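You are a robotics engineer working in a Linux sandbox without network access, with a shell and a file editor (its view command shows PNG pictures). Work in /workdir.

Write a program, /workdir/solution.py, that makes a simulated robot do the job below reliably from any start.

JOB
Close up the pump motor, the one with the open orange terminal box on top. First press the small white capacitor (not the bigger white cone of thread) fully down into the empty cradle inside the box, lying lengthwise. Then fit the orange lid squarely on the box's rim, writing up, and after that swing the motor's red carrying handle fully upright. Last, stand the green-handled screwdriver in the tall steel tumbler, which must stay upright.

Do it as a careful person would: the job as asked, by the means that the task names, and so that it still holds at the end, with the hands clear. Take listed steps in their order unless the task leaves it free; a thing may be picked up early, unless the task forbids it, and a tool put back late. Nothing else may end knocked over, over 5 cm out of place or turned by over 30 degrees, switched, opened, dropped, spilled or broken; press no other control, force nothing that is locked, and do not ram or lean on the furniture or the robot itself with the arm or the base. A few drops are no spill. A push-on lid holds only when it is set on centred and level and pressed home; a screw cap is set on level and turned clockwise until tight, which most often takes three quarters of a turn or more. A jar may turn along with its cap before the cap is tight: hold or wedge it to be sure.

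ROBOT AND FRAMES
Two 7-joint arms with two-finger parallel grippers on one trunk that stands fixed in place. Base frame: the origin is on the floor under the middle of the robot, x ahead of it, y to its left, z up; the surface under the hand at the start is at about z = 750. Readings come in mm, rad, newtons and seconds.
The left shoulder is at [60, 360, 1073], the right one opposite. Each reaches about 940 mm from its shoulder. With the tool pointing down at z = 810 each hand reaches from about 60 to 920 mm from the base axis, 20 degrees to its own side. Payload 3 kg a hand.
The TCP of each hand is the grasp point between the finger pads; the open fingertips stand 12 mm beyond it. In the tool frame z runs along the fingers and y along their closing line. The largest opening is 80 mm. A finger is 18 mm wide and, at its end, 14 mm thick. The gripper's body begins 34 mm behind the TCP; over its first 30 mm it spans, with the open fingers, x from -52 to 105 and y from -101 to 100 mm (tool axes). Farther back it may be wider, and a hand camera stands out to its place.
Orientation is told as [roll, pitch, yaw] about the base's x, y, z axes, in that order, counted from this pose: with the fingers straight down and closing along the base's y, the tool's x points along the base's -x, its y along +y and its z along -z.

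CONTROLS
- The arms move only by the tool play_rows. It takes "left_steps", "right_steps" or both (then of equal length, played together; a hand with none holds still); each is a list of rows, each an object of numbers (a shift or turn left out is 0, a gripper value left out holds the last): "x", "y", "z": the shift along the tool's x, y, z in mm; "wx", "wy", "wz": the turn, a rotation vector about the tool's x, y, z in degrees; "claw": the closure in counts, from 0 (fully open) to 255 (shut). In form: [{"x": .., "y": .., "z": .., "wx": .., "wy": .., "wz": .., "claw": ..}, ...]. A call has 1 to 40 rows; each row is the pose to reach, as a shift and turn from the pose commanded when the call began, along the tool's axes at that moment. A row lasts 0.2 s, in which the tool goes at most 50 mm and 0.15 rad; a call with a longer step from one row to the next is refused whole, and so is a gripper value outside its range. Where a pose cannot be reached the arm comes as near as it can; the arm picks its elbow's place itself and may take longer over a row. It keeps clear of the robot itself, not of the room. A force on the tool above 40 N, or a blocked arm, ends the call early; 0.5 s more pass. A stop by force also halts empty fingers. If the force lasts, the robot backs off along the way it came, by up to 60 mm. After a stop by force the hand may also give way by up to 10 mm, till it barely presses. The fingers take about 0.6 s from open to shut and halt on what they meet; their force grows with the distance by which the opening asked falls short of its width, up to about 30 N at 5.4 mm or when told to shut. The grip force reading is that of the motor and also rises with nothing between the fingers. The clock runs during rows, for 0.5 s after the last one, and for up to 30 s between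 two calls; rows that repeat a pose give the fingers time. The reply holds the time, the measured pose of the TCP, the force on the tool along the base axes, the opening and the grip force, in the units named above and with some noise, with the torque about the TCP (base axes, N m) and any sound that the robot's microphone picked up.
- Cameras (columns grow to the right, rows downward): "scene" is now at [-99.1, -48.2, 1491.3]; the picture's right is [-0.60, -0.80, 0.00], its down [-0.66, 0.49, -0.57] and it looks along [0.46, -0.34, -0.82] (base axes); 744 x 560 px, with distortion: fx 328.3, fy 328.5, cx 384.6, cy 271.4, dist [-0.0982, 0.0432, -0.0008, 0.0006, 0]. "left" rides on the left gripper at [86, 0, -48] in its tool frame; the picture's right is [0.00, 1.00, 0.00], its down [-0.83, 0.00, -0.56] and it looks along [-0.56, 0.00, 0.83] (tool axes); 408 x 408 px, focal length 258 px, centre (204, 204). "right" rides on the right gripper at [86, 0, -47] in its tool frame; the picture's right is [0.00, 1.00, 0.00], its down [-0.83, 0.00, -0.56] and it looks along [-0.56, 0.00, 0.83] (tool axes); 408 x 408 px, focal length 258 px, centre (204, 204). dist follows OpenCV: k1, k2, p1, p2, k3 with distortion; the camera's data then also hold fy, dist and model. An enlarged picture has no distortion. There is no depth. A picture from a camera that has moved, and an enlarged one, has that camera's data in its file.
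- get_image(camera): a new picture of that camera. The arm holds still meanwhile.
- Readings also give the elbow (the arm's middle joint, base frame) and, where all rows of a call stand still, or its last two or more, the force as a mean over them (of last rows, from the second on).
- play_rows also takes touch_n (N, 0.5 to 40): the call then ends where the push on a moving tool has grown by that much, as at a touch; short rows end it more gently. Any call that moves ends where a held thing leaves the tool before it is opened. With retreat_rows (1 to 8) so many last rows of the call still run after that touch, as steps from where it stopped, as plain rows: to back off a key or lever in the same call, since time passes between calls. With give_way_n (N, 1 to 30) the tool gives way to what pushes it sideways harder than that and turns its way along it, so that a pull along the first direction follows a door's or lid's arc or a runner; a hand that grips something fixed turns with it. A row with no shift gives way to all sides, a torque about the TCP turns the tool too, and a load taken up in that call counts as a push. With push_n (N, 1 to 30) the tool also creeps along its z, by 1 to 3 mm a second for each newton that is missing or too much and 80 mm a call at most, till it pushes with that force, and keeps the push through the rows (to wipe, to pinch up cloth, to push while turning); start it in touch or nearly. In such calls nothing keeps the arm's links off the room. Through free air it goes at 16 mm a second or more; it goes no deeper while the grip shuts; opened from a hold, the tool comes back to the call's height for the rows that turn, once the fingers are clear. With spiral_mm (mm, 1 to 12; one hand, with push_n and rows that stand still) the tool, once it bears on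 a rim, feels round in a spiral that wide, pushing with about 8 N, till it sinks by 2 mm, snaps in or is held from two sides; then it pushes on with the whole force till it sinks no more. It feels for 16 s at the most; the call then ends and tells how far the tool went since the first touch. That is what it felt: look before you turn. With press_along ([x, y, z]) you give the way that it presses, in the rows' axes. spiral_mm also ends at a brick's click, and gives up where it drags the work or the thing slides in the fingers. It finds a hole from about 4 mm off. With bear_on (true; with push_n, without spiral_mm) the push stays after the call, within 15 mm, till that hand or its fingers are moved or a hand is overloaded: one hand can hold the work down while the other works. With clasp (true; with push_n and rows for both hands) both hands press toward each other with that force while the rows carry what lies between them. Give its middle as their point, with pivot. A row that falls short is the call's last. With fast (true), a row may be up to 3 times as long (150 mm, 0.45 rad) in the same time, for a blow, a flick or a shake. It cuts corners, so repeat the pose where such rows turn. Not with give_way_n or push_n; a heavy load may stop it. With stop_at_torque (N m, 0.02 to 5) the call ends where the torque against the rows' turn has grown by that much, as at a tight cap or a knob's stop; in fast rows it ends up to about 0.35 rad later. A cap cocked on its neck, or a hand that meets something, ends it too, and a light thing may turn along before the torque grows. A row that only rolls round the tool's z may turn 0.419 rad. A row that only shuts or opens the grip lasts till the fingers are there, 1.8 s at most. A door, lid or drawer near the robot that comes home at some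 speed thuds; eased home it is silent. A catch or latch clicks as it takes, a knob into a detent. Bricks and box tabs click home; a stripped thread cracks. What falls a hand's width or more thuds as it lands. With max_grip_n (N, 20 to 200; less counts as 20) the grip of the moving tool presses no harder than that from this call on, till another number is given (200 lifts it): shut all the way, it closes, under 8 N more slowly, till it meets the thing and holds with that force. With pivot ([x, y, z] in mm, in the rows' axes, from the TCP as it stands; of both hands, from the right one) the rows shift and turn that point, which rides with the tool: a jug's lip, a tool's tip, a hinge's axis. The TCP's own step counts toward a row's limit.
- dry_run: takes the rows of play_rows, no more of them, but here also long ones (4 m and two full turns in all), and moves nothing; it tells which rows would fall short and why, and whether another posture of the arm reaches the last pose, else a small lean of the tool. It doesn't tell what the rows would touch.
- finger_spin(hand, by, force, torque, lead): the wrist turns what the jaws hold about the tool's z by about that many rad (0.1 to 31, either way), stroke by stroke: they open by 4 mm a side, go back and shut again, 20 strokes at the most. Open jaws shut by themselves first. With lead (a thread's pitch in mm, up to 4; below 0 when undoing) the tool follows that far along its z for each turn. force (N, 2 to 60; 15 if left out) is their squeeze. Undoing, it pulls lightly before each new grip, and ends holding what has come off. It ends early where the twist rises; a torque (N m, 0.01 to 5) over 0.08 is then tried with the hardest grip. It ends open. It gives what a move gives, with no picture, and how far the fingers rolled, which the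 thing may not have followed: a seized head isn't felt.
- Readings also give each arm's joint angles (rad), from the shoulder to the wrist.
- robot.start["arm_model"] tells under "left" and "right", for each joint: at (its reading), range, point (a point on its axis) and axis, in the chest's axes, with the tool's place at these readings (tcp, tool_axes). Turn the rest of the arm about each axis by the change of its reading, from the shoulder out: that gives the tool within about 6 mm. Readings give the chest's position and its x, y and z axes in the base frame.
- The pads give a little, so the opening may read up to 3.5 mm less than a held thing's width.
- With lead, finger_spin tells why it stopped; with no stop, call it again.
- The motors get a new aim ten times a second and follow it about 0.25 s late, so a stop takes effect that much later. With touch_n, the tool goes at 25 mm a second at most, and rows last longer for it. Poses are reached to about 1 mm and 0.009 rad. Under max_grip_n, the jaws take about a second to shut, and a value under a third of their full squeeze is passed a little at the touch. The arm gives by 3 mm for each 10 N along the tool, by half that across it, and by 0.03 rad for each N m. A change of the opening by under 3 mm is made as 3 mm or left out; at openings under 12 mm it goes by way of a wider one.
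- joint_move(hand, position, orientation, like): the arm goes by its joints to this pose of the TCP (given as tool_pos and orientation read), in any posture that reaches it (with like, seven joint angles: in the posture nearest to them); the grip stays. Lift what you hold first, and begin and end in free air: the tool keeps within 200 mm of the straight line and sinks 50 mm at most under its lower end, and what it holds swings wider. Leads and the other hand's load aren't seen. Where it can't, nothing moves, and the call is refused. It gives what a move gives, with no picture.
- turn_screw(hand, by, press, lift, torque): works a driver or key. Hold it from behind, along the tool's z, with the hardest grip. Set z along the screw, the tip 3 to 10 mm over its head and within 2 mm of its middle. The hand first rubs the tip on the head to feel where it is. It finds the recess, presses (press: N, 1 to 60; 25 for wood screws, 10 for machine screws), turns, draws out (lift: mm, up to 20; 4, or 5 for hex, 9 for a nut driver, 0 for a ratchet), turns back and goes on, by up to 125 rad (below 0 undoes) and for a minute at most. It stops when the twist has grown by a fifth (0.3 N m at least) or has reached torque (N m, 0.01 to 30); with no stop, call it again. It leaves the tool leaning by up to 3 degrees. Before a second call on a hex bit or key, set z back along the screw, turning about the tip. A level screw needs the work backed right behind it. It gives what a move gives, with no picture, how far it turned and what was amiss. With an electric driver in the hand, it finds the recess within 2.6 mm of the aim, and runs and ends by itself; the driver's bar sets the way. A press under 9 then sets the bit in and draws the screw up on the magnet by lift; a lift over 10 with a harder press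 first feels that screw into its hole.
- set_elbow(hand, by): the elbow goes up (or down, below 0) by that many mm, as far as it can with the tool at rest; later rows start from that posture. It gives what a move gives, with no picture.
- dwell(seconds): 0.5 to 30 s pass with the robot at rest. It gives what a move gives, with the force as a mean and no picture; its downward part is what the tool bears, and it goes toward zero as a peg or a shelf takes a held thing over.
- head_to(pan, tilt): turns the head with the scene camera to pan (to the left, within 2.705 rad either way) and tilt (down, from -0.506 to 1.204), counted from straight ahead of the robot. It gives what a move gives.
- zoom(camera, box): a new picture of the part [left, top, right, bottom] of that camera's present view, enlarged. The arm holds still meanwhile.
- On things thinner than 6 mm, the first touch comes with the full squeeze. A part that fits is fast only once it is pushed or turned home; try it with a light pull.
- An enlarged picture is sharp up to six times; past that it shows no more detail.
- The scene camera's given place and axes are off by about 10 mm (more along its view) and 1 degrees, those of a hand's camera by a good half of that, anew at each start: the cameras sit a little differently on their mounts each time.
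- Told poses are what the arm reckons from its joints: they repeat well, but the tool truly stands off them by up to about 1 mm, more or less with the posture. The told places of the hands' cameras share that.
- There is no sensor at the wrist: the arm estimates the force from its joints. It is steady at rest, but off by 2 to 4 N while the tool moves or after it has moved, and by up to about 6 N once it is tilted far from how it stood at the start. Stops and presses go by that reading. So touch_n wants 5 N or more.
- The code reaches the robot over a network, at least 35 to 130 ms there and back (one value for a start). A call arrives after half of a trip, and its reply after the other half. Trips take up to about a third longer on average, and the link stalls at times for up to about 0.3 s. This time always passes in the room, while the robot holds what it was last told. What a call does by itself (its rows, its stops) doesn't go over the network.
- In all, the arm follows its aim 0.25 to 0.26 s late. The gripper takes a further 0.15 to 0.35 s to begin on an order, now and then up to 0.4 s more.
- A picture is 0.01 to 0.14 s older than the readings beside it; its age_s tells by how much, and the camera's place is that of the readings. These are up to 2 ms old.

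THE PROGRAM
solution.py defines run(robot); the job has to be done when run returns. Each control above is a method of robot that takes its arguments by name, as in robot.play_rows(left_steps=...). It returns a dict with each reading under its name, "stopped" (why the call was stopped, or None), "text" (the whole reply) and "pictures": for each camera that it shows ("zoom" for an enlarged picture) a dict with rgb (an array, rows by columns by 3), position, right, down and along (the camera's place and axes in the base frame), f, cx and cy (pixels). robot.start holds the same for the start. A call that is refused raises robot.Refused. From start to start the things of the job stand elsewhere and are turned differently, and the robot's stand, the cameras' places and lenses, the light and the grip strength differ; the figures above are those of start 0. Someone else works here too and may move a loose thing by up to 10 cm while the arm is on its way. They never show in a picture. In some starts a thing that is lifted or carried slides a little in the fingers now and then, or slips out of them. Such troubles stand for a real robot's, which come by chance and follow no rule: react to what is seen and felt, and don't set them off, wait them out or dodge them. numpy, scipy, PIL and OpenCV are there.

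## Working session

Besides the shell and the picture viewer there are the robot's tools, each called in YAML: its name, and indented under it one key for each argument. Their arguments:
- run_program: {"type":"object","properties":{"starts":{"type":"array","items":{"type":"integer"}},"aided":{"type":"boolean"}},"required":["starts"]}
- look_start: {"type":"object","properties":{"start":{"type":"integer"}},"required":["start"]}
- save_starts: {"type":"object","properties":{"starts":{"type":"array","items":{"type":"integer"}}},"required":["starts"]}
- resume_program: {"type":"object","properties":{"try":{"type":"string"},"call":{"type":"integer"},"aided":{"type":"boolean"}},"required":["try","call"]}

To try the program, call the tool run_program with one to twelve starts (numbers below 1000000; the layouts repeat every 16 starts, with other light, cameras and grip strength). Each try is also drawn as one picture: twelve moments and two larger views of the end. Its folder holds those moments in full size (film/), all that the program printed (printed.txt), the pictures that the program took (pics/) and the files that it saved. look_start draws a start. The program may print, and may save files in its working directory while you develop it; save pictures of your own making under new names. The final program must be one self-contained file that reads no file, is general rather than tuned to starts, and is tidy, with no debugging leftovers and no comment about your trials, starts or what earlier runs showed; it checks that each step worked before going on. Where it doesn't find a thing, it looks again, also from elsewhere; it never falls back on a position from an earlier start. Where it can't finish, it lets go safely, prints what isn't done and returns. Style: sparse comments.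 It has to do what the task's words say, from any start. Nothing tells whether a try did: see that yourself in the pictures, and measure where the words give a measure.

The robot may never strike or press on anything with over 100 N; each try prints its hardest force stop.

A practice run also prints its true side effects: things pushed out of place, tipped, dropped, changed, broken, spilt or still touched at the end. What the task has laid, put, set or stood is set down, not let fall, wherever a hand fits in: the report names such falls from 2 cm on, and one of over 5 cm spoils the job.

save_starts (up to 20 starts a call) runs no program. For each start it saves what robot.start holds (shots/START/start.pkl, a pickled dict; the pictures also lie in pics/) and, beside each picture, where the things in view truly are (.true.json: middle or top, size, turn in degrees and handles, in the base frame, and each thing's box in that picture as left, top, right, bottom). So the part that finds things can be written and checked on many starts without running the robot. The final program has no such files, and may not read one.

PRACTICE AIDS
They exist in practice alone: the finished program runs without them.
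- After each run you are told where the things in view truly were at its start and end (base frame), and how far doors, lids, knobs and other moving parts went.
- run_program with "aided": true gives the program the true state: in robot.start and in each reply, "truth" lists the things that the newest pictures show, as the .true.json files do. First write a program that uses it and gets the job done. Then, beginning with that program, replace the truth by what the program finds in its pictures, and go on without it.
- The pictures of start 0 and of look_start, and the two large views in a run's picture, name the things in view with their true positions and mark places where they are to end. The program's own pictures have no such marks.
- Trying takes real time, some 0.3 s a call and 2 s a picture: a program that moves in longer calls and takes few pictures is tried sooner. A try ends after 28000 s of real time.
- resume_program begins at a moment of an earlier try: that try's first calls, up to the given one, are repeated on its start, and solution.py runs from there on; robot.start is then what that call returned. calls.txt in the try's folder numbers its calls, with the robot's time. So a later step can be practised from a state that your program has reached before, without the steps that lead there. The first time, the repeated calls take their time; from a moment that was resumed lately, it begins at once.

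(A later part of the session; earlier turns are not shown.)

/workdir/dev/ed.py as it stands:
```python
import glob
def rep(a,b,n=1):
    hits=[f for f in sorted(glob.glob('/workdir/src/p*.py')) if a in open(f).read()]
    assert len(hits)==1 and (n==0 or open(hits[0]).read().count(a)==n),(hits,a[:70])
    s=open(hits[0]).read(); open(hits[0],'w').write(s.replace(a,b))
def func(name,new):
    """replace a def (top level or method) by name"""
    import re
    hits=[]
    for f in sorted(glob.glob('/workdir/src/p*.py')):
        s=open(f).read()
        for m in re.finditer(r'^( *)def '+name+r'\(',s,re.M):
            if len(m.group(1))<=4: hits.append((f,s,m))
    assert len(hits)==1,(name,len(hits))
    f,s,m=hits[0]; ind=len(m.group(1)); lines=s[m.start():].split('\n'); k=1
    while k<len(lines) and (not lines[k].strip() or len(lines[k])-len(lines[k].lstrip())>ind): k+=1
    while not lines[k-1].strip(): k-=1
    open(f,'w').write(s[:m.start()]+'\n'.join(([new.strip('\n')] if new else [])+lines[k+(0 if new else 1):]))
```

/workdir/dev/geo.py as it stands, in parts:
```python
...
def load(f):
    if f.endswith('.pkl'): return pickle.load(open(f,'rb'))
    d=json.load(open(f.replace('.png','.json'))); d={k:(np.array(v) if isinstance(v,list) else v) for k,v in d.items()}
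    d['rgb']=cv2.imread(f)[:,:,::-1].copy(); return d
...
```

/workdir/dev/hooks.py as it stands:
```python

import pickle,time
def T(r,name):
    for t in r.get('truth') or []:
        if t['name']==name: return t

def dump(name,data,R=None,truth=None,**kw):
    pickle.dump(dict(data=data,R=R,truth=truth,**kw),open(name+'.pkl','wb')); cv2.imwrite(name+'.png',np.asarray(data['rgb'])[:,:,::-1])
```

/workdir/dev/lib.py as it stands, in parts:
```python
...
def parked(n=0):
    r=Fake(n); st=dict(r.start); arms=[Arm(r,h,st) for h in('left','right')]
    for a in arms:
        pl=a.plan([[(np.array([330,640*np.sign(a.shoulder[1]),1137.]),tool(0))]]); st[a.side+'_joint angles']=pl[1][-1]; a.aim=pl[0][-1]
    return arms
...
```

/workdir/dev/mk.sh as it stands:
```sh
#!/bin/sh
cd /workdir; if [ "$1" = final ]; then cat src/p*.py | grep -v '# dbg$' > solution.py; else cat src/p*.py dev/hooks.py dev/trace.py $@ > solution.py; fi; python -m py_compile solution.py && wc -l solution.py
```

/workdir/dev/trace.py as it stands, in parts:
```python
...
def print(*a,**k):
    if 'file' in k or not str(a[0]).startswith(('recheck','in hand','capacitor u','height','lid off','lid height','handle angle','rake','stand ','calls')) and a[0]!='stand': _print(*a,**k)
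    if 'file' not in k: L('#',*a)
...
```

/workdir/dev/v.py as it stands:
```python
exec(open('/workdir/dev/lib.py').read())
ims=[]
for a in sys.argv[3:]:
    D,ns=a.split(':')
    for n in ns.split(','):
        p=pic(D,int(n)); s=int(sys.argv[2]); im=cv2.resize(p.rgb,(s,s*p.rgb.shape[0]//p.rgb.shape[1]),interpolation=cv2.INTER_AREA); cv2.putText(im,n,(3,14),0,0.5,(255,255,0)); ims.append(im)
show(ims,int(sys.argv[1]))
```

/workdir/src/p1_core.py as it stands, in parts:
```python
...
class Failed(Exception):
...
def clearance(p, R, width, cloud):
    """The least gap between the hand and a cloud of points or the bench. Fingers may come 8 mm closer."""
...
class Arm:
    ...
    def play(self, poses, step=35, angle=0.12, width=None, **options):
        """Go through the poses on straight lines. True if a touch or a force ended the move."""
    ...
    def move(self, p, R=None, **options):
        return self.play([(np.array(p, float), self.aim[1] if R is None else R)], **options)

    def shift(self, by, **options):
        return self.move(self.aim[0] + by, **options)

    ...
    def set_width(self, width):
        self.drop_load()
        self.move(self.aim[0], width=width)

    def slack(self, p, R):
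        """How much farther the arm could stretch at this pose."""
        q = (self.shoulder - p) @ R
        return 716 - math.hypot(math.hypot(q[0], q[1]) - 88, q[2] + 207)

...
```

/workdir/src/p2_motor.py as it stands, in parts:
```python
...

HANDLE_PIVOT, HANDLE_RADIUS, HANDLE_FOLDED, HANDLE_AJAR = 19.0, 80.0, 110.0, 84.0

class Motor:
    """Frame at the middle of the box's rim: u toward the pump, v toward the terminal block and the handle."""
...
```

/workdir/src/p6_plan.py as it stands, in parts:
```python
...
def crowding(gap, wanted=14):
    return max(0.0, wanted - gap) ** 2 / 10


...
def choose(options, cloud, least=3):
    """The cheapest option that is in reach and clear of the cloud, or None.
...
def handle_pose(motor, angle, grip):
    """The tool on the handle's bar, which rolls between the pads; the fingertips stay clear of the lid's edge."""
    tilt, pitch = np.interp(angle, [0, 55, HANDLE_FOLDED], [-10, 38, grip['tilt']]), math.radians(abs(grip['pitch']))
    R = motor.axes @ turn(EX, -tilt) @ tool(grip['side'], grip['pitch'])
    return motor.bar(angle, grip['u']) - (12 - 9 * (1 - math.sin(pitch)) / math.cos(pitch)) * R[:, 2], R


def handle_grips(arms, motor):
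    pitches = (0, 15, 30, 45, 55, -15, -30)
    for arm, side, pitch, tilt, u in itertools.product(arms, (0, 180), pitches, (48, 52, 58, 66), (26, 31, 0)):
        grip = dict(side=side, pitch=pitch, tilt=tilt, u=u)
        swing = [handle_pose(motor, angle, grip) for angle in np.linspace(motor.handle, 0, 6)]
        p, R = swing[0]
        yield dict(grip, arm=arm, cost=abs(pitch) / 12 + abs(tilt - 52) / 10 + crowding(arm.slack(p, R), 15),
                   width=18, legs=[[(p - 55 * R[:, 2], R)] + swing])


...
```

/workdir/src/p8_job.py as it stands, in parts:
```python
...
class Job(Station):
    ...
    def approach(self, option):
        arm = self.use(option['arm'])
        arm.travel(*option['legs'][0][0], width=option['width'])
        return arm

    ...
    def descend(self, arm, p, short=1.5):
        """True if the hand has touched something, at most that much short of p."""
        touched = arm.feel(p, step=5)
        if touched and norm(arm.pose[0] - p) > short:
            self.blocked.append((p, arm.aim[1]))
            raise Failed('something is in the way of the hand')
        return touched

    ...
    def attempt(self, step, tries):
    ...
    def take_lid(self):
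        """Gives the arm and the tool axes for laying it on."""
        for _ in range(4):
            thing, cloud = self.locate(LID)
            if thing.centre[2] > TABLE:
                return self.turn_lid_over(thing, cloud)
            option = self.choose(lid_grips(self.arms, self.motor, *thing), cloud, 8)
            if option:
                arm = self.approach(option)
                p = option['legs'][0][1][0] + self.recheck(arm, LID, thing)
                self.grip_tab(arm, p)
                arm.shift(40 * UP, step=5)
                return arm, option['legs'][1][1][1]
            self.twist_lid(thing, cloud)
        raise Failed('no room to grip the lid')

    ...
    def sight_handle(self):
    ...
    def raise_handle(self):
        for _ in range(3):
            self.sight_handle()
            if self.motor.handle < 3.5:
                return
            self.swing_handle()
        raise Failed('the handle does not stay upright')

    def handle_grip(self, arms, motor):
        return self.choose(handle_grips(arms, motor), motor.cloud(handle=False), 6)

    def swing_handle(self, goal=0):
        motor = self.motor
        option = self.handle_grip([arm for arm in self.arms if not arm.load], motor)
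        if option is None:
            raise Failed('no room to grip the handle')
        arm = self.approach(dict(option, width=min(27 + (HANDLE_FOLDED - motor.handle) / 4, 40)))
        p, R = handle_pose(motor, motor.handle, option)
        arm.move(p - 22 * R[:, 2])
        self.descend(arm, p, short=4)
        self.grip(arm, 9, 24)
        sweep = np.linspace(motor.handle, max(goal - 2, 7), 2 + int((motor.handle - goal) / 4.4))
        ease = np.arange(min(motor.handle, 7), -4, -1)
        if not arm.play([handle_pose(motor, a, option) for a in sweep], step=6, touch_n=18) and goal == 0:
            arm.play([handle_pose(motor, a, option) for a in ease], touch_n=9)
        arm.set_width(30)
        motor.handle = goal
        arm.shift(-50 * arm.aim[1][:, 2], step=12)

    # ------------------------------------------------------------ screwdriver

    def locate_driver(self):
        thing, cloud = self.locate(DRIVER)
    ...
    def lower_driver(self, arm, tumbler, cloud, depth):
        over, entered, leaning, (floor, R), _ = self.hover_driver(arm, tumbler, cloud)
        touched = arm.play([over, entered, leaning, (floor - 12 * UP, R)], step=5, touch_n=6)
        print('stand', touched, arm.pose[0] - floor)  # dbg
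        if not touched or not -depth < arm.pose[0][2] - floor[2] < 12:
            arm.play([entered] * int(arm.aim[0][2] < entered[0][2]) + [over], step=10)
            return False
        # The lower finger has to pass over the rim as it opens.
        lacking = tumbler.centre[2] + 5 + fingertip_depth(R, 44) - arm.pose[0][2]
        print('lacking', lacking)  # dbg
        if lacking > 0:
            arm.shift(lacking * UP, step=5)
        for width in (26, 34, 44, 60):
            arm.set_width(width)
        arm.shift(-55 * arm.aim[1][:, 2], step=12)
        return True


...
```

```bash
cd /workdir; cat > dev/e.py <<'E'
from ed import *
func('handle_grips','''
def handle_grips(arms, motor, cloud):
    """Off the bar's middle, where the terminal block would be in the way."""
    pitches = (0, 15, 30, 45, 55, -15, -30, -40)
    for arm, side, pitch, tilt, u in itertools.product(arms, (0, 180), pitches, (44, 48, 52, 58, 66), (26, 31)):
        grip = dict(side=side, pitch=pitch, tilt=tilt, u=u)
        swing = [handle_pose(motor, angle, grip) for angle in np.linspace(motor.handle, 0, 6)]
        p, R = swing[0]
        if arm.slack(p, R) > 0 and clearance(p, R, handle_opening(motor), cloud) > 8:
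            yield dict(grip, arm=arm, cost=abs(pitch) / 12 + abs(tilt - 52) / 10 + crowding(arm.slack(p, R), 15),
                       width=HANDLE_PLAY, legs=[[(p - 55 * R[:, 2], R)] + swing])


def handle_opening(motor):
    return 27 + min((HANDLE_FOLDED - motor.handle) / 6, 11)
''')
rep("HANDLE_PIVOT, HANDLE_RADIUS, HANDLE_FOLDED, HANDLE_AJAR = 19.0, 80.0, 110.0, 84.0","HANDLE_PIVOT, HANDLE_RADIUS, HANDLE_PLAY = 19.0, 80.0, 19.0\nHANDLE_FOLDED, HANDLE_AJAR = 110.0, 84.0")
func('handle_grip','''
    def handle_grip(self, arms, motor):
        cloud = motor.cloud(handle=False)
        return self.choose(handle_grips(arms, motor, cloud), cloud, 6)
''')
func('swing_handle','''
    def swing_handle(self, goal=0):
        motor = self.motor
        option = self.handle_grip([arm for arm in self.arms if not arm.load], motor)
        if option is None:
            raise Failed('no room to grip the handle')
        arm = self.approach(dict(option, width=handle_opening(motor)))
        p, R = handle_pose(motor, motor.handle, option)
        arm.move(p - 22 * R[:, 2])
        self.descend(arm, p, short=4)
        self.grip(arm, 9, 24)
        # With a little play the bar can roll between the pads without dragging the motor.
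        arm.set_width(HANDLE_PLAY)
        sweep = np.linspace(motor.handle, max(goal - 3, 7), 2 + int((motor.handle - goal) / 4.4))
        ease = np.arange(min(motor.handle, 7), -6, -1)
        if not arm.play([handle_pose(motor, a, option) for a in sweep], step=6, touch_n=18) and goal == 0:
            arm.play([handle_pose(motor, a, option) for a in ease], touch_n=9)
        arm.set_width(30)
        motor.handle = goal
        arm.shift(-50 * arm.aim[1][:, 2], step=12)
''')
rep('''        for _ in range(3):
            self.sight_handle()
''','''        for _ in range(4):
            self.sight_handle()
''')
rep("        print('lacking', lacking)  # dbg\n","")
E
cd dev; python e.py; cd ..; cat > dev/hg2.py <<'E'
exec(open('/workdir/dev/lib.py').read())
arms=parked(0)
for c in ((429,-179),(529,121),(529,21),(479,-129),(479,-179),(529,-79),(579,-129)):
  row=[]
  for ang in (110,84,70):
    for a in arms:
        m=Motor([*c,902],-79.2); m.lid_on=True; m.handle=ang; cl=m.cloud(handle=False)
        o=choose(handle_grips([a],m,cl),cl,6)
        row.append(a.side[0]+(' none' if o is None else ' s%d p%d t%d u%d g%.0f'%(o['side'],o['pitch'],o['tilt'],o['u'],clearance(*o['legs'][0][1],handle_opening(m),cl))))
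  print(c,row)
E
python dev/hg2.py | grep -v ^choose
```

```text
(429, -179) ['l s0 p-15 t52 u31 g12', 'r s0 p0 t52 u31 g17', 'l s0 p-15 t52 u26 g15', 'r s0 p0 t52 u31 g17', 'l s0 p-15 t52 u26 g14', 'r s0 p0 t52 u26 g13']
(529, 121) ['l s0 p0 t48 u31 g15', 'r s180 p-40 t44 u31 g14', 'l s0 p0 t52 u31 g17', 'r s180 p-40 t48 u26 g17', 'l s0 p0 t52 u26 g13', 'r s180 p-40 t52 u26 g14']
(529, 21) ['l s0 p-15 t52 u31 g12', 'r s0 p30 t44 u31 g14', 'l s0 p-15 t52 u26 g15', 'r s0 p30 t52 u31 g18', 'l s0 p0 t48 u26 g13', 'r s0 p30 t52 u26 g14']
(479, -129) ['l s0 p-15 t52 u31 g12', 'r s0 p0 t52 u31 g17', 'l s0 p-15 t52 u26 g15', 'r s0 p0 t52 u31 g17', 'l s0 p-15 t52 u26 g14', 'r s0 p0 t52 u26 g13']
(479, -179) ['l s0 p-30 t58 u31 g12', 'r s0 p0 t52 u31 g17', 'l s0 p-15 t44 u26 g15', 'r s0 p0 t52 u31 g17', 'l s0 p-15 t52 u26 g14', 'r s0 p0 t52 u26 g13']
(529, -79) ['l s0 p-30 t58 u31 g12', 'r s0 p15 t44 u31 g13', 'l s0 p-15 t48 u26 g15', 'r s0 p15 t48 u26 g14', 'l s0 p-15 t52 u26 g14', 'r s0 p0 t48 u31 g13']
(579, -129) ['l none', 'r s180 p-40 t44 u31 g14', 'l s0 p-40 t52 u26 g16', 'r s180 p-40 t52 u26 g18', 'l s0 p-30 t48 u26 g14', 'r s0 p30 t48 u26 g14']
```

```bash
cd /workdir; cat > dev/e.py <<'E'
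from ed import *
rep("(44, 48, 52, 58, 66), (26, 31))","(48, 52, 58, 66), (26, 31))")
rep('''            yield dict(grip, arm=arm, cost=abs(pitch) / 12 + abs(tilt - 52) / 10 + crowding(arm.slack(p, R), 15),
                       width=HANDLE_PLAY, legs=[[(p - 55 * R[:, 2], R)] + swing])
''','''            cost = side / 120 + abs(pitch) / 12 + abs(tilt - 52) / 10 + crowding(arm.slack(p, R), 15)
            yield dict(grip, arm=arm, cost=cost, width=HANDLE_PLAY, legs=[[(p - 55 * R[:, 2], R)] + swing])
''')
E
cd dev; python e.py; cd ..; python dev/hg2.py | grep -v ^choose; grep -h "< survey\|< sight_box" runs/041_start244/trace.txt; grep -n "^11[0-9] " runs/041_start244/calls.txt | head -3
cat > dev/x2.py <<'E'
def _run(robot):
    robot.start['pictures']={s:robot.get_image(camera=s)['pictures'][s] for s in('left','right')}
    job = Job(robot)
    job.motor=Motor(*MOTOR); job.motor.lid_on=True; job.arms[0].mount,job.arms[1].mount=map(np.array,MOUNTS)
    job.active=min(job.arms,key=lambda a:abs(a.aim[0][1]))
    play=Arm.play
    def stepwise(self,poses,**k):
        if k.get('touch_n')==18:
            for i in range(0,len(poses),3):
                if play(self,poses[i:i+3],**k): return True
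            return False
        return play(self,poses,**k)
    if STEPWISE: Arm.play=stepwise
    job.attempt(job.raise_handle, 4)
E
python - <<'E'
import pickle,glob
for r in ('041_start244',):
    fs=sorted(glob.glob(f'/workdir/runs/{r}/p*sight_handle*.pkl')); print(fs[0])
    M={}
    for f in sorted(glob.glob(f'/workdir/runs/{r}/p*.pkl')):
        d=pickle.load(open(f,'rb'))
        if d['mount'] is not None: M[tuple(d['mount'].round(4))]=f[-25:]
    print(M, pickle.load(open(fs[0],'rb'))['motor'])
E
```

```text
(429, -179) ['l s0 p-15 t52 u31 g12', 'r s0 p0 t52 u31 g17', 'l s0 p-15 t52 u26 g15', 'r s0 p0 t52 u31 g17', 'l s0 p-15 t52 u26 g14', 'r s0 p0 t52 u26 g13']
(529, 121) ['l s0 p0 t48 u31 g15', 'r none', 'l s0 p0 t52 u31 g17', 'r s0 p55 t52 u26 g17', 'l s0 p0 t52 u26 g13', 'r s0 p45 t52 u31 g14']
(529, 21) ['l s0 p-15 t52 u31 g12', 'r s0 p55 t52 u26 g16', 'l s0 p-15 t52 u26 g15', 'r s0 p30 t52 u31 g18', 'l s0 p0 t48 u26 g13', 'r s0 p30 t52 u26 g14']
(479, -129) ['l s0 p-15 t52 u31 g12', 'r s0 p0 t52 u31 g17', 'l s0 p-15 t52 u26 g15', 'r s0 p0 t52 u31 g17', 'l s0 p-15 t52 u26 g14', 'r s0 p0 t52 u26 g13']
(479, -179) ['l s0 p-30 t58 u31 g12', 'r s0 p0 t52 u31 g17', 'l s0 p-30 t52 u26 g16', 'r s0 p0 t52 u31 g17', 'l s0 p-15 t52 u26 g14', 'r s0 p0 t52 u26 g13']
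(529, -79) ['l s0 p-30 t58 u31 g12', 'r s0 p30 t52 u31 g17', 'l s0 p-15 t48 u26 g15', 'r s0 p15 t48 u26 g14', 'l s0 p-15 t52 u26 g14', 'r s0 p0 t48 u31 g13']
(579, -129) ['l none', 'r s0 p45 t48 u26 g13', 'l s0 p-40 t52 u26 g16', 'r s0 p45 t52 u26 g18', 'l s0 p-30 t48 u26 g14', 'r s0 p30 t48 u26 g14']
< survey ([428.7, -178.7, 902.0], np.float64(-79.0), [[2.1, -1.9, -3.7, 0.2, 0.0, 0.0], [3.6, 1.6, -6.1, 0.4, 0.2, 0.2]]) cpu 1.1
< sight_box ([428.5, -178.3, 902.0], -79.0) cpu 0.1
< sight_box ([428.4, -178.0, 902.0], -79.0) cpu 0.1
110:110 194.0 s play_rows
111:111 194.1 s get_image
112:112 195.1 s play_rows
/workdir/runs/041_start244/p115_sight_handle.pkl
{(np.float64(3.5803), np.float64(1.6293), np.float64(-6.1449), np.float64(0.3877), np.float64(0.228), np.float64(0.1589)): '44/p198_driver_stands.pkl', (np.float64(2.0579), np.float64(-1.8544), np.float64(-3.6614), np.float64(0.186), np.float64(0.0288), np.float64(0.0085)): '1_start244/p188_watch.pkl'} (array([ 428.41182203, -177.96245816,  902.        ]), -78.98466141303544)
```

```bash
cd /workdir; cat > dev/x3.py <<'E'
MOTOR=([428.41,-177.96,902.],-78.98); MOUNTS=([2.0579,-1.8544,-3.6614,0.186,0.0288,0.0085],[3.5803,1.6293,-6.1449,0.3877,0.228,0.1589]); STEPWISE=True
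E
dev/mk.sh dev/x3.py dev/x2.py
```

```text
1961 solution.py
```

resume_program:
  try: "041_start244"
  call: 113

```text
start 244: the program ran to its end; ended at 259 s after 41 calls; force stops 1, the hardest at 40 N; side effects: none; picture: runs/042_start244/film.png
truly, at the start (base frame, mm): new capacitor middle [600.0, -32.0, 766.0], turned -90.0 degrees; capacitor cradle top [415.0, -182.0, 869.0], turned -79.0 degrees; terminal box lid middle [428.0, 7.0, 763.0], turned -91.0 degrees; terminal box rim top [429.0, -179.0, 902.0], turned -79.0 degrees; carrying handle middle [486.0, -168.0, 862.0], turned to -110.0 degrees (shut -110.0, open 0.0); green screwdriver middle [750.0, -239.0, 760.0], turned -90.0 degrees; steel tumbler middle [411.0, -485.0, 807.0], turned -90.0 degrees; motor fan middle [416.0, -110.0, 812.0], turned to 0.0 degrees (shut 0.0, open 360.0); black motor cable middle [495.0, -144.0, 809.0]; pump motor middle [433.0, -197.0, 826.0], turned -79.0 degrees; thin wire offcut middle [484.0, -470.0, 757.0]; long tie bolt middle [464.0, -468.0, 753.0], turned -126.0 degrees; combination spanner middle [478.0, -504.0, 754.0], turned -107.0 degrees; rusty 12 mm nut middle [506.0, -459.0, 753.0], turned -21.0 degrees; lid screw middle [528.0, -61.0, 753.0], turned 62.0 degrees; combination spanner middle [523.0, -516.0, 754.0], turned -98.0 degrees
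truly, at the end (base frame, mm): capacitor cradle top [410.0, -183.0, 869.0], turned -81.0 degrees; terminal box lid middle [424.0, -180.0, 912.0], turned -81.0 degrees; terminal box rim top [424.0, -181.0, 902.0], turned -81.0 degrees; carrying handle middle [424.0, -181.0, 945.0], turned to -0.6 degrees (shut -110.0, open 0.0); green screwdriver middle [750.0, -239.0, 760.0], turned -90.0 degrees; steel tumbler middle [411.0, -485.0, 807.0], turned -90.0 degrees; pump motor middle [427.0, -199.0, 826.0], turned -81.0 degrees; motor fan middle [413.0, -112.0, 812.0], turned to -1.3 degrees (shut 0.0, open 360.0); black motor cable middle [493.0, -146.0, 809.0]; pliers handle middle [502.0, -321.0, 756.0], turned to -0.0 degrees (shut 0.0, open 30.0); lid screw middle [400.0, -355.0, 753.0], turned 2.0 degrees; taped cable joint middle [546.0, -162.0, 755.0], turned 0.0 degrees; lid screw middle [424.0, -362.0, 753.0], turned -68.0 degrees; blue motor lead middle [596.0, -232.0, 769.0]; red pliers middle [522.0, -337.0, 756.0], turned -151.0 degrees; red motor lead middle [604.0, -285.0, 776.0]
truly, parts that move: carrying handle turns from -110 (shut) to 0 (open) degrees: -110 at the start, -110 to -0.6 on the way, -0.6 at the end; motor fan turns from 0 (shut) to 360 (open) degrees: 0 at the start, -1.3 to 0 on the way, -1.3 at the end; pliers handle turns from 0 (shut) to 30 (open) degrees: -0 at the start, -0 to -0 on the way, -0 at the end; cooler motor shaft turns from 0 (shut) to 360 (open) degrees: -0 at the start, -0 to -0 on the way, -0 at the end
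```

```bash
cd /workdir; cut -c1-150 runs/042_start244/trace.txt; python dev/v.py 4 315 042_start244:$(ls runs/042_start244 | grep pkl | sed -E 's/p0*([0-9]+)_.*/\1/' | tr '\n' ',' | sed 's/,$//')
```

```text
> raise_handle
3 198s r 10  [550.6, -179.2, 1107.5] F [0.4, -1.4, 0.1] o 80.2 
5 200s r 8  [403.5, -206.8, 1107.7] F [0.2, 1.1, 1.0] o 80.2 
# handle angle 111.0
> swing_handle
choose right cost 0.0 gap 14 links 127 slack 129 yaw -79 [-0.77 -0.15 -0.62] [510.4, -193.6, 857.5] cpu 0.0
7 205s r 16  [553.2, -185.4, 891.7] F [-0.3, -0.1, 0.8] o 27.4 
8 206s r 1  [527.5, -191.1, 871.0] F [2.6, 1.3, 1.2] o 27.4 
9 208s r 5 {'touch_n': 6} [511.0, -193.3, 857.7] F [4.0, 0.5, 1.1] o 27.4 
10 209s r 1  [509.8, -193.6, 859.1] F [-1.1, -1.0, 6.5] o 14.8 
11 211s r 1  [509.7, -193.6, 859.1] F [3.6, 0.7, -0.2] o 18.6 
12 212s r 3 {'touch_n': 18} [514.0, -193.5, 868.1] F [1.5, -0.6, 0.1] o 18.6 
13 214s r 3 {'touch_n': 18} [517.5, -192.2, 886.0] F [3.4, 1.7, -0.7] o 19.0 
14 215s r 3 {'touch_n': 18} [516.7, -192.6, 904.5] F [10.9, 1.4, -0.6] o 19.4 
15 216s r 3 {'touch_n': 18} [512.5, -193.4, 922.1] F [15.5, 1.8, 3.1] o 19.4 
16 218s r 4 {'touch_n': 18} [499.7, -195.9, 936.8] F [17.2, 3.3, 8.0] o 19.4 
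17 219s r 3 {'touch_n': 18} [487.5, -198.8, 950.9] F [15.9, 3.0, 9.7] o 19.4 
18 220s r 3 {'touch_n': 18} [471.8, -201.4, 962.7] F [13.0, 1.7, 14.0] o 19.4 
19 222s r 4 {'touch_n': 18} [457.1, -203.1, 968.4] F [16.1, 1.7, 23.9] o 20.1 
20 223s r 3 {'touch_n': 18} [449.7, -206.0, 970.4] F [1.1, 1.0, 1.2] o 18.6 stopped in row 3 (right hand): the force on the tool passed 
21 225s r 1  [450.1, -205.9, 970.8] F [1.5, 1.4, 0.8] o 29.6 
22 226s r 5  [447.4, -206.3, 1020.9] F [0.5, -1.6, -1.3] o 29.6 
23 228s r 7  [550.7, -177.9, 1107.5] F [-0.9, 0.3, -0.3] o 29.6 
25 231s r 8  [402.9, -206.6, 1107.6] F [0.4, 1.2, -0.5] o 29.6 
# handle angle 13.0
> swing_handle
choose left cost 0.0 gap 30 links 186 slack 111 yaw -79 [-0.02 -0.   -1.  ] [451.1, -200.0, 963.9] cpu 0.0
27 235s r 15  [329.9, -639.8, 1137.6] F [0.8, 0.5, -0.3] o 29.6 
28 241s l 30  [451.3, -200.5, 1019.4] F [2.4, -0.1, -1.5] o 36.9 
29 242s l 1  [452.0, -200.5, 985.8] F [1.2, 0.7, 1.3] o 36.9 
30 244s l 5 {'touch_n': 6} [450.7, -199.8, 964.2] F [-0.3, 1.7, 1.0] o 36.9 
31 245s l 1  [450.5, -199.9, 964.3] F [-2.2, 1.9, 1.9] o 15.2 
32 246s l 1  [451.6, -200.1, 964.1] F [1.0, -0.2, 0.5] o 19.0 
33 248s l 3 {'touch_n': 18} [445.9, -200.9, 965.1] F [1.1, 0.2, -0.2] o 19.0 
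34 249s l 1 {'touch_n': 18} [443.1, -201.5, 965.5] F [1.4, -0.5, -0.2] o 19.0 
35 252s l 13 {'touch_n': 9} [426.1, -205.3, 966.2] F [1.6, 2.0, -1.1] o 19.0 
36 253s l 1  [426.0, -205.3, 966.2] F [1.6, 1.7, -1.0] o 30.0 
37 255s l 5  [416.9, -206.3, 1015.2] F [1.1, 0.4, -1.4] o 30.0 
38 257s l 8  [542.4, -177.7, 1107.8] F [-1.4, 0.6, 0.1] o 30.0 
40 259s l 8  [402.9, -206.2, 1107.8] F [0.9, -0.4, -0.6] o 30.0 
# handle angle -3.0
# calls 41 time 0
```

```bash
cd /workdir; cat > dev/e.py <<'E'
from ed import *
func('swing_handle','''
    def swing_handle(self, goal=0):
        """To upright or ajar. From ajar on the jaws leave it play, so that it rolls between them without force."""
        motor = self.motor
        option = self.handle_grip([arm for arm in self.arms if not arm.load], motor)
        if option is None:
            raise Failed('no room to grip the handle')
        arm = self.approach(dict(option, width=handle_opening(motor)))
        p, R = handle_pose(motor, motor.handle, option)
        arm.move(p - 22 * R[:, 2])
        self.descend(arm, p, short=4)
        self.grip(arm, 9, 24)
        for end, step, touch in [(HANDLE_AJAR, 6, 18)] + [(7, 6, 13), (-5, 1.4, 9)] * (goal == 0):
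            if end < HANDLE_AJAR and arm.load:
                arm.set_width(HANDLE_PLAY)
            sweep = [handle_pose(motor, angle, option) for angle in np.arange(end, motor.handle, 4)[::-1]]
            motor.handle = min(motor.handle, end)
            if arm.play(sweep, step=step, touch_n=touch):
                break
        arm.set_width(30)
        motor.handle = goal
        arm.shift(-50 * arm.aim[1][:, 2], step=12)
''')
E
cd dev; python e.py; cd ..; sed -i "s/k.get('touch_n')==18/k.get('touch_n') in (18,13)/" dev/x2.py; dev/mk.sh dev/x3.py dev/x2.py
```

```text
1963 solution.py
```

resume_program:
  try: "041_start244"
  call: 113

```text
start 244: the program ran to its end; ended at 234 s after 28 calls; force stops 0; side effects: none; picture: runs/043_start244/film.png
truly, at the start (base frame, mm): new capacitor middle [600.0, -32.0, 766.0], turned -90.0 degrees; capacitor cradle top [415.0, -182.0, 869.0], turned -79.0 degrees; terminal box lid middle [428.0, 7.0, 763.0], turned -91.0 degrees; terminal box rim top [429.0, -179.0, 902.0], turned -79.0 degrees; carrying handle middle [486.0, -168.0, 862.0], turned to -110.0 degrees (shut -110.0, open 0.0); green screwdriver middle [750.0, -239.0, 760.0], turned -90.0 degrees; steel tumbler middle [411.0, -485.0, 807.0], turned -90.0 degrees; motor fan middle [416.0, -110.0, 812.0], turned to 0.0 degrees (shut 0.0, open 360.0); black motor cable middle [495.0, -144.0, 809.0]; pump motor middle [433.0, -197.0, 826.0], turned -79.0 degrees; thin wire offcut middle [484.0, -470.0, 757.0]; long tie bolt middle [464.0, -468.0, 753.0], turned -126.0 degrees; combination spanner middle [478.0, -504.0, 754.0], turned -107.0 degrees; rusty 12 mm nut middle [506.0, -459.0, 753.0], turned -21.0 degrees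; lid screw middle [528.0, -61.0, 753.0], turned 62.0 degrees; combination spanner middle [523.0, -516.0, 754.0], turned -98.0 degrees
truly, at the end (base frame, mm): terminal box lid middle [429.0, -180.0, 912.0], turned -79.0 degrees; terminal box rim top [429.0, -179.0, 902.0], turned -79.0 degrees; carrying handle middle [429.0, -179.0, 945.0], turned to -0.0 degrees (shut -110.0, open 0.0); green screwdriver middle [750.0, -239.0, 760.0], turned -90.0 degrees; steel tumbler middle [411.0, -485.0, 807.0], turned -90.0 degrees; pump motor middle [432.0, -197.0, 826.0], turned -79.0 degrees; motor fan middle [416.0, -110.0, 812.0], turned to 0.0 degrees (shut 0.0, open 360.0); black motor cable middle [495.0, -144.0, 809.0]; pliers handle middle [502.0, -321.0, 756.0], turned to -0.0 degrees (shut 0.0, open 30.0); lid screw middle [400.0, -355.0, 753.0], turned 2.0 degrees; taped cable joint middle [546.0, -162.0, 755.0], turned 0.0 degrees; lid screw middle [424.0, -362.0, 753.0], turned -68.0 degrees; blue motor lead middle [596.0, -232.0, 769.0]; red pliers middle [522.0, -337.0, 756.0], turned -151.0 degrees; red motor lead middle [604.0, -285.0, 776.0]; 8 mm steel nut middle [530.0, -76.0, 752.0], turned -44.0 degrees
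truly, parts that move: carrying handle turns from -110 (shut) to 0 (open) degrees: -110 at the start, -110 to 0 on the way, -0 at the end; motor fan turns from 0 (shut) to 360 (open) degrees: 0 at the start, 0 to 0 on the way, 0 at the end; cooler motor shaft turns from 0 (shut) to 360 (open) degrees: -0 at the start, -0 to -0 on the way, -0 at the end; pliers handle turns from 0 (shut) to 30 (open) degrees: -0 at the start, -0 to -0 on the way, -0 at the end
```

```bash
cd /workdir; cut -c1-150 runs/043_start244/trace.txt
```

```text
> raise_handle
3 198s r 10  [550.5, -179.0, 1107.4] F [0.4, -1.4, 0.1] o 80.2 
5 200s r 8  [404.2, -207.5, 1108.1] F [0.1, 0.7, 0.8] o 80.2 
# handle angle 111.0
> swing_handle
choose right cost 0.0 gap 14 links 127 slack 129 yaw -79 [-0.77 -0.15 -0.62] [510.4, -193.6, 857.5] cpu 0.0
7 205s r 16  [553.1, -185.7, 891.5] F [-0.8, 0.4, 1.7] o 27.4 
8 206s r 1  [527.2, -190.8, 870.9] F [2.8, 1.2, 1.8] o 27.4 
9 208s r 5 {'touch_n': 6} [510.7, -193.5, 857.4] F [3.8, 0.0, 1.1] o 27.4 
10 209s r 1  [509.7, -194.0, 858.9] F [-0.2, -1.1, 5.7] o 14.8 
11 210s r 3 {'touch_n': 18} [512.5, -193.3, 868.2] F [-2.0, -2.3, -6.6] o 15.2 
12 212s r 3 {'touch_n': 18} [515.4, -192.5, 887.5] F [2.2, 1.9, -4.7] o 16.0 
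13 212s r 1 {'touch_n': 18} [515.6, -192.8, 892.9] F [3.7, 1.2, -4.2] o 16.0 
14 214s r 1  [515.6, -192.8, 893.0] F [0.3, 0.6, 0.6] o 19.0 
15 215s r 3 {'touch_n': 13} [512.6, -192.8, 905.4] F [0.6, 0.7, -0.5] o 19.0 
16 217s r 3 {'touch_n': 13} [505.7, -194.6, 922.2] F [1.6, 1.5, -0.1] o 19.0 
17 218s r 3 {'touch_n': 13} [497.8, -196.7, 935.7] F [3.4, 2.3, 0.5] o 19.0 
18 219s r 3 {'touch_n': 13} [484.6, -199.2, 948.3] F [3.2, 0.9, -0.8] o 19.0 
19 221s r 3 {'touch_n': 13} [471.0, -201.1, 956.9] F [2.4, -0.2, 0.7] o 19.0 
20 222s r 3 {'touch_n': 13} [454.9, -204.4, 963.4] F [1.6, -0.2, -0.1] o 19.0 
21 223s r 2 {'touch_n': 13} [443.2, -206.1, 965.6] F [3.3, 0.6, -0.7] o 19.0 
22 226s r 14 {'touch_n': 9} [431.5, -209.2, 966.0] F [4.1, -0.5, -1.0] o 19.4 stopped in row 14 (right hand): the force on the tool change
23 228s r 1  [430.7, -209.1, 966.2] F [1.6, 0.1, -0.9] o 30.4 
24 229s r 5  [422.2, -210.8, 1014.5] F [1.2, -0.2, -1.0] o 30.4 
25 232s r 8  [550.7, -177.4, 1107.9] F [0.6, -0.4, 0.7] o 30.4 
27 234s r 8  [402.9, -206.7, 1107.6] F [1.3, 0.4, 1.1] o 30.4 
# handle angle 0.0
# calls 28 time 0
```

```bash
cd /workdir; sed -i 's/(-5, 1.4, 9)/(-7, 1.4, 9)/' src/p8_job.py; sed -n '/> lower_driver/,$p' runs/041_start246/trace.txt | cut -c1-140; python dev/v.py 3 420 041_start246:$(ls runs/041_start246 | grep -E "watch|driver_stands" | sed -E 's/p0*([0-9]+)_.*/\1/' | tr '\n' ',' | sed 's/,$//')
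```

```text
> lower_driver
choose left cost 0.5 gap 30 links 83 slack 235 yaw 150 [ 0.82 -0.48 -0.31] [504.4, -178.9, 969.0] cpu 0.1
174 305s l 17  [504.8, -179.4, 1049.4] F [-4.0, -1.4, -2.2] o 22.3 
175 309s r 15  [330.3, -639.8, 1136.5] F [0.1, -1.4, -0.1] o 80.0 
# in hand [0. 4. 0.] 0.83 [-0.2  2.2  2.4] share 0.75
177 317s l 35 {'touch_n': 6} [510.9, -151.7, 899.5] F [-6.2, 0.5, -2.5] o 22.3 stopped in row 35 (left hand): the force on the tool changed
# stand True [ 0.24828856 -0.22272149 -2.70548004]
# lacking -9.332813966611411
178 318s l 1  [510.9, -151.7, 899.4] F [-6.5, 0.7, -2.7] o 26.4 
179 319s l 1  [510.9, -151.8, 899.5] F [-6.4, 0.7, -2.6] o 34.5 
180 320s l 1  [510.9, -151.7, 899.5] F [-6.5, 0.6, -2.6] o 44.4 
181 321s l 1  [510.9, -151.7, 899.5] F [-6.5, 0.7, -2.6] o 60.3 
182 323s l 5  [467.8, -121.8, 916.3] F [-5.7, -0.6, -1.3] o 60.3 
183 326s l 15  [450.5, -161.0, 1070.8] F [-3.3, -0.7, 0.4] o 60.3 
185 328s l 7  [527.6, -188.4, 1079.6] F [-0.9, 0.4, 0.4] o 60.3 
# stand overlap 0.87
187 334s l 23  [383.1, 419.7, 1121.0] F [1.1, 1.7, 0.3] o 60.3 
188 336s l 10  [329.9, 639.9, 1137.6] F [0.4, 0.2, 1.3] o 60.3 
# calls 188 time 336
```

View /workdir/pics/v.png

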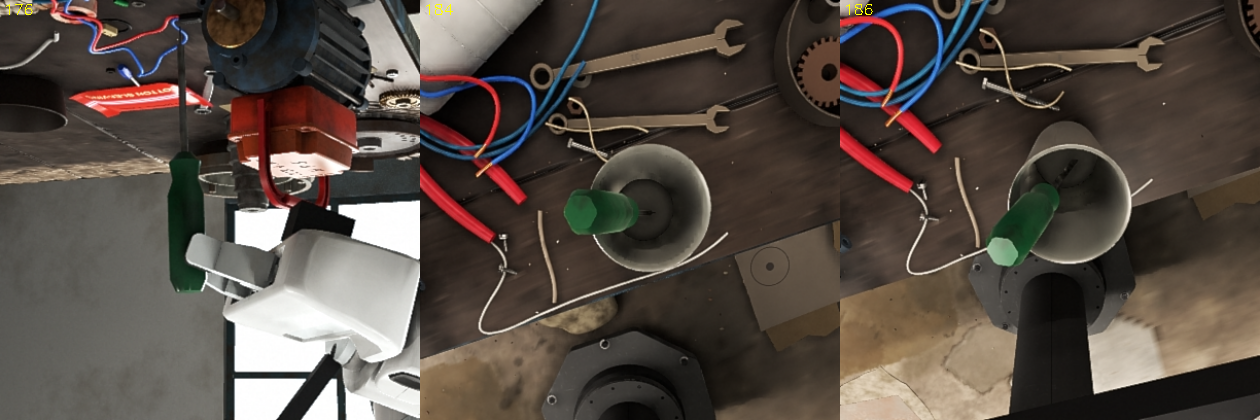

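```bash
cd /workdir; dev/mk.sh
```

```text
1948 solution.py
```

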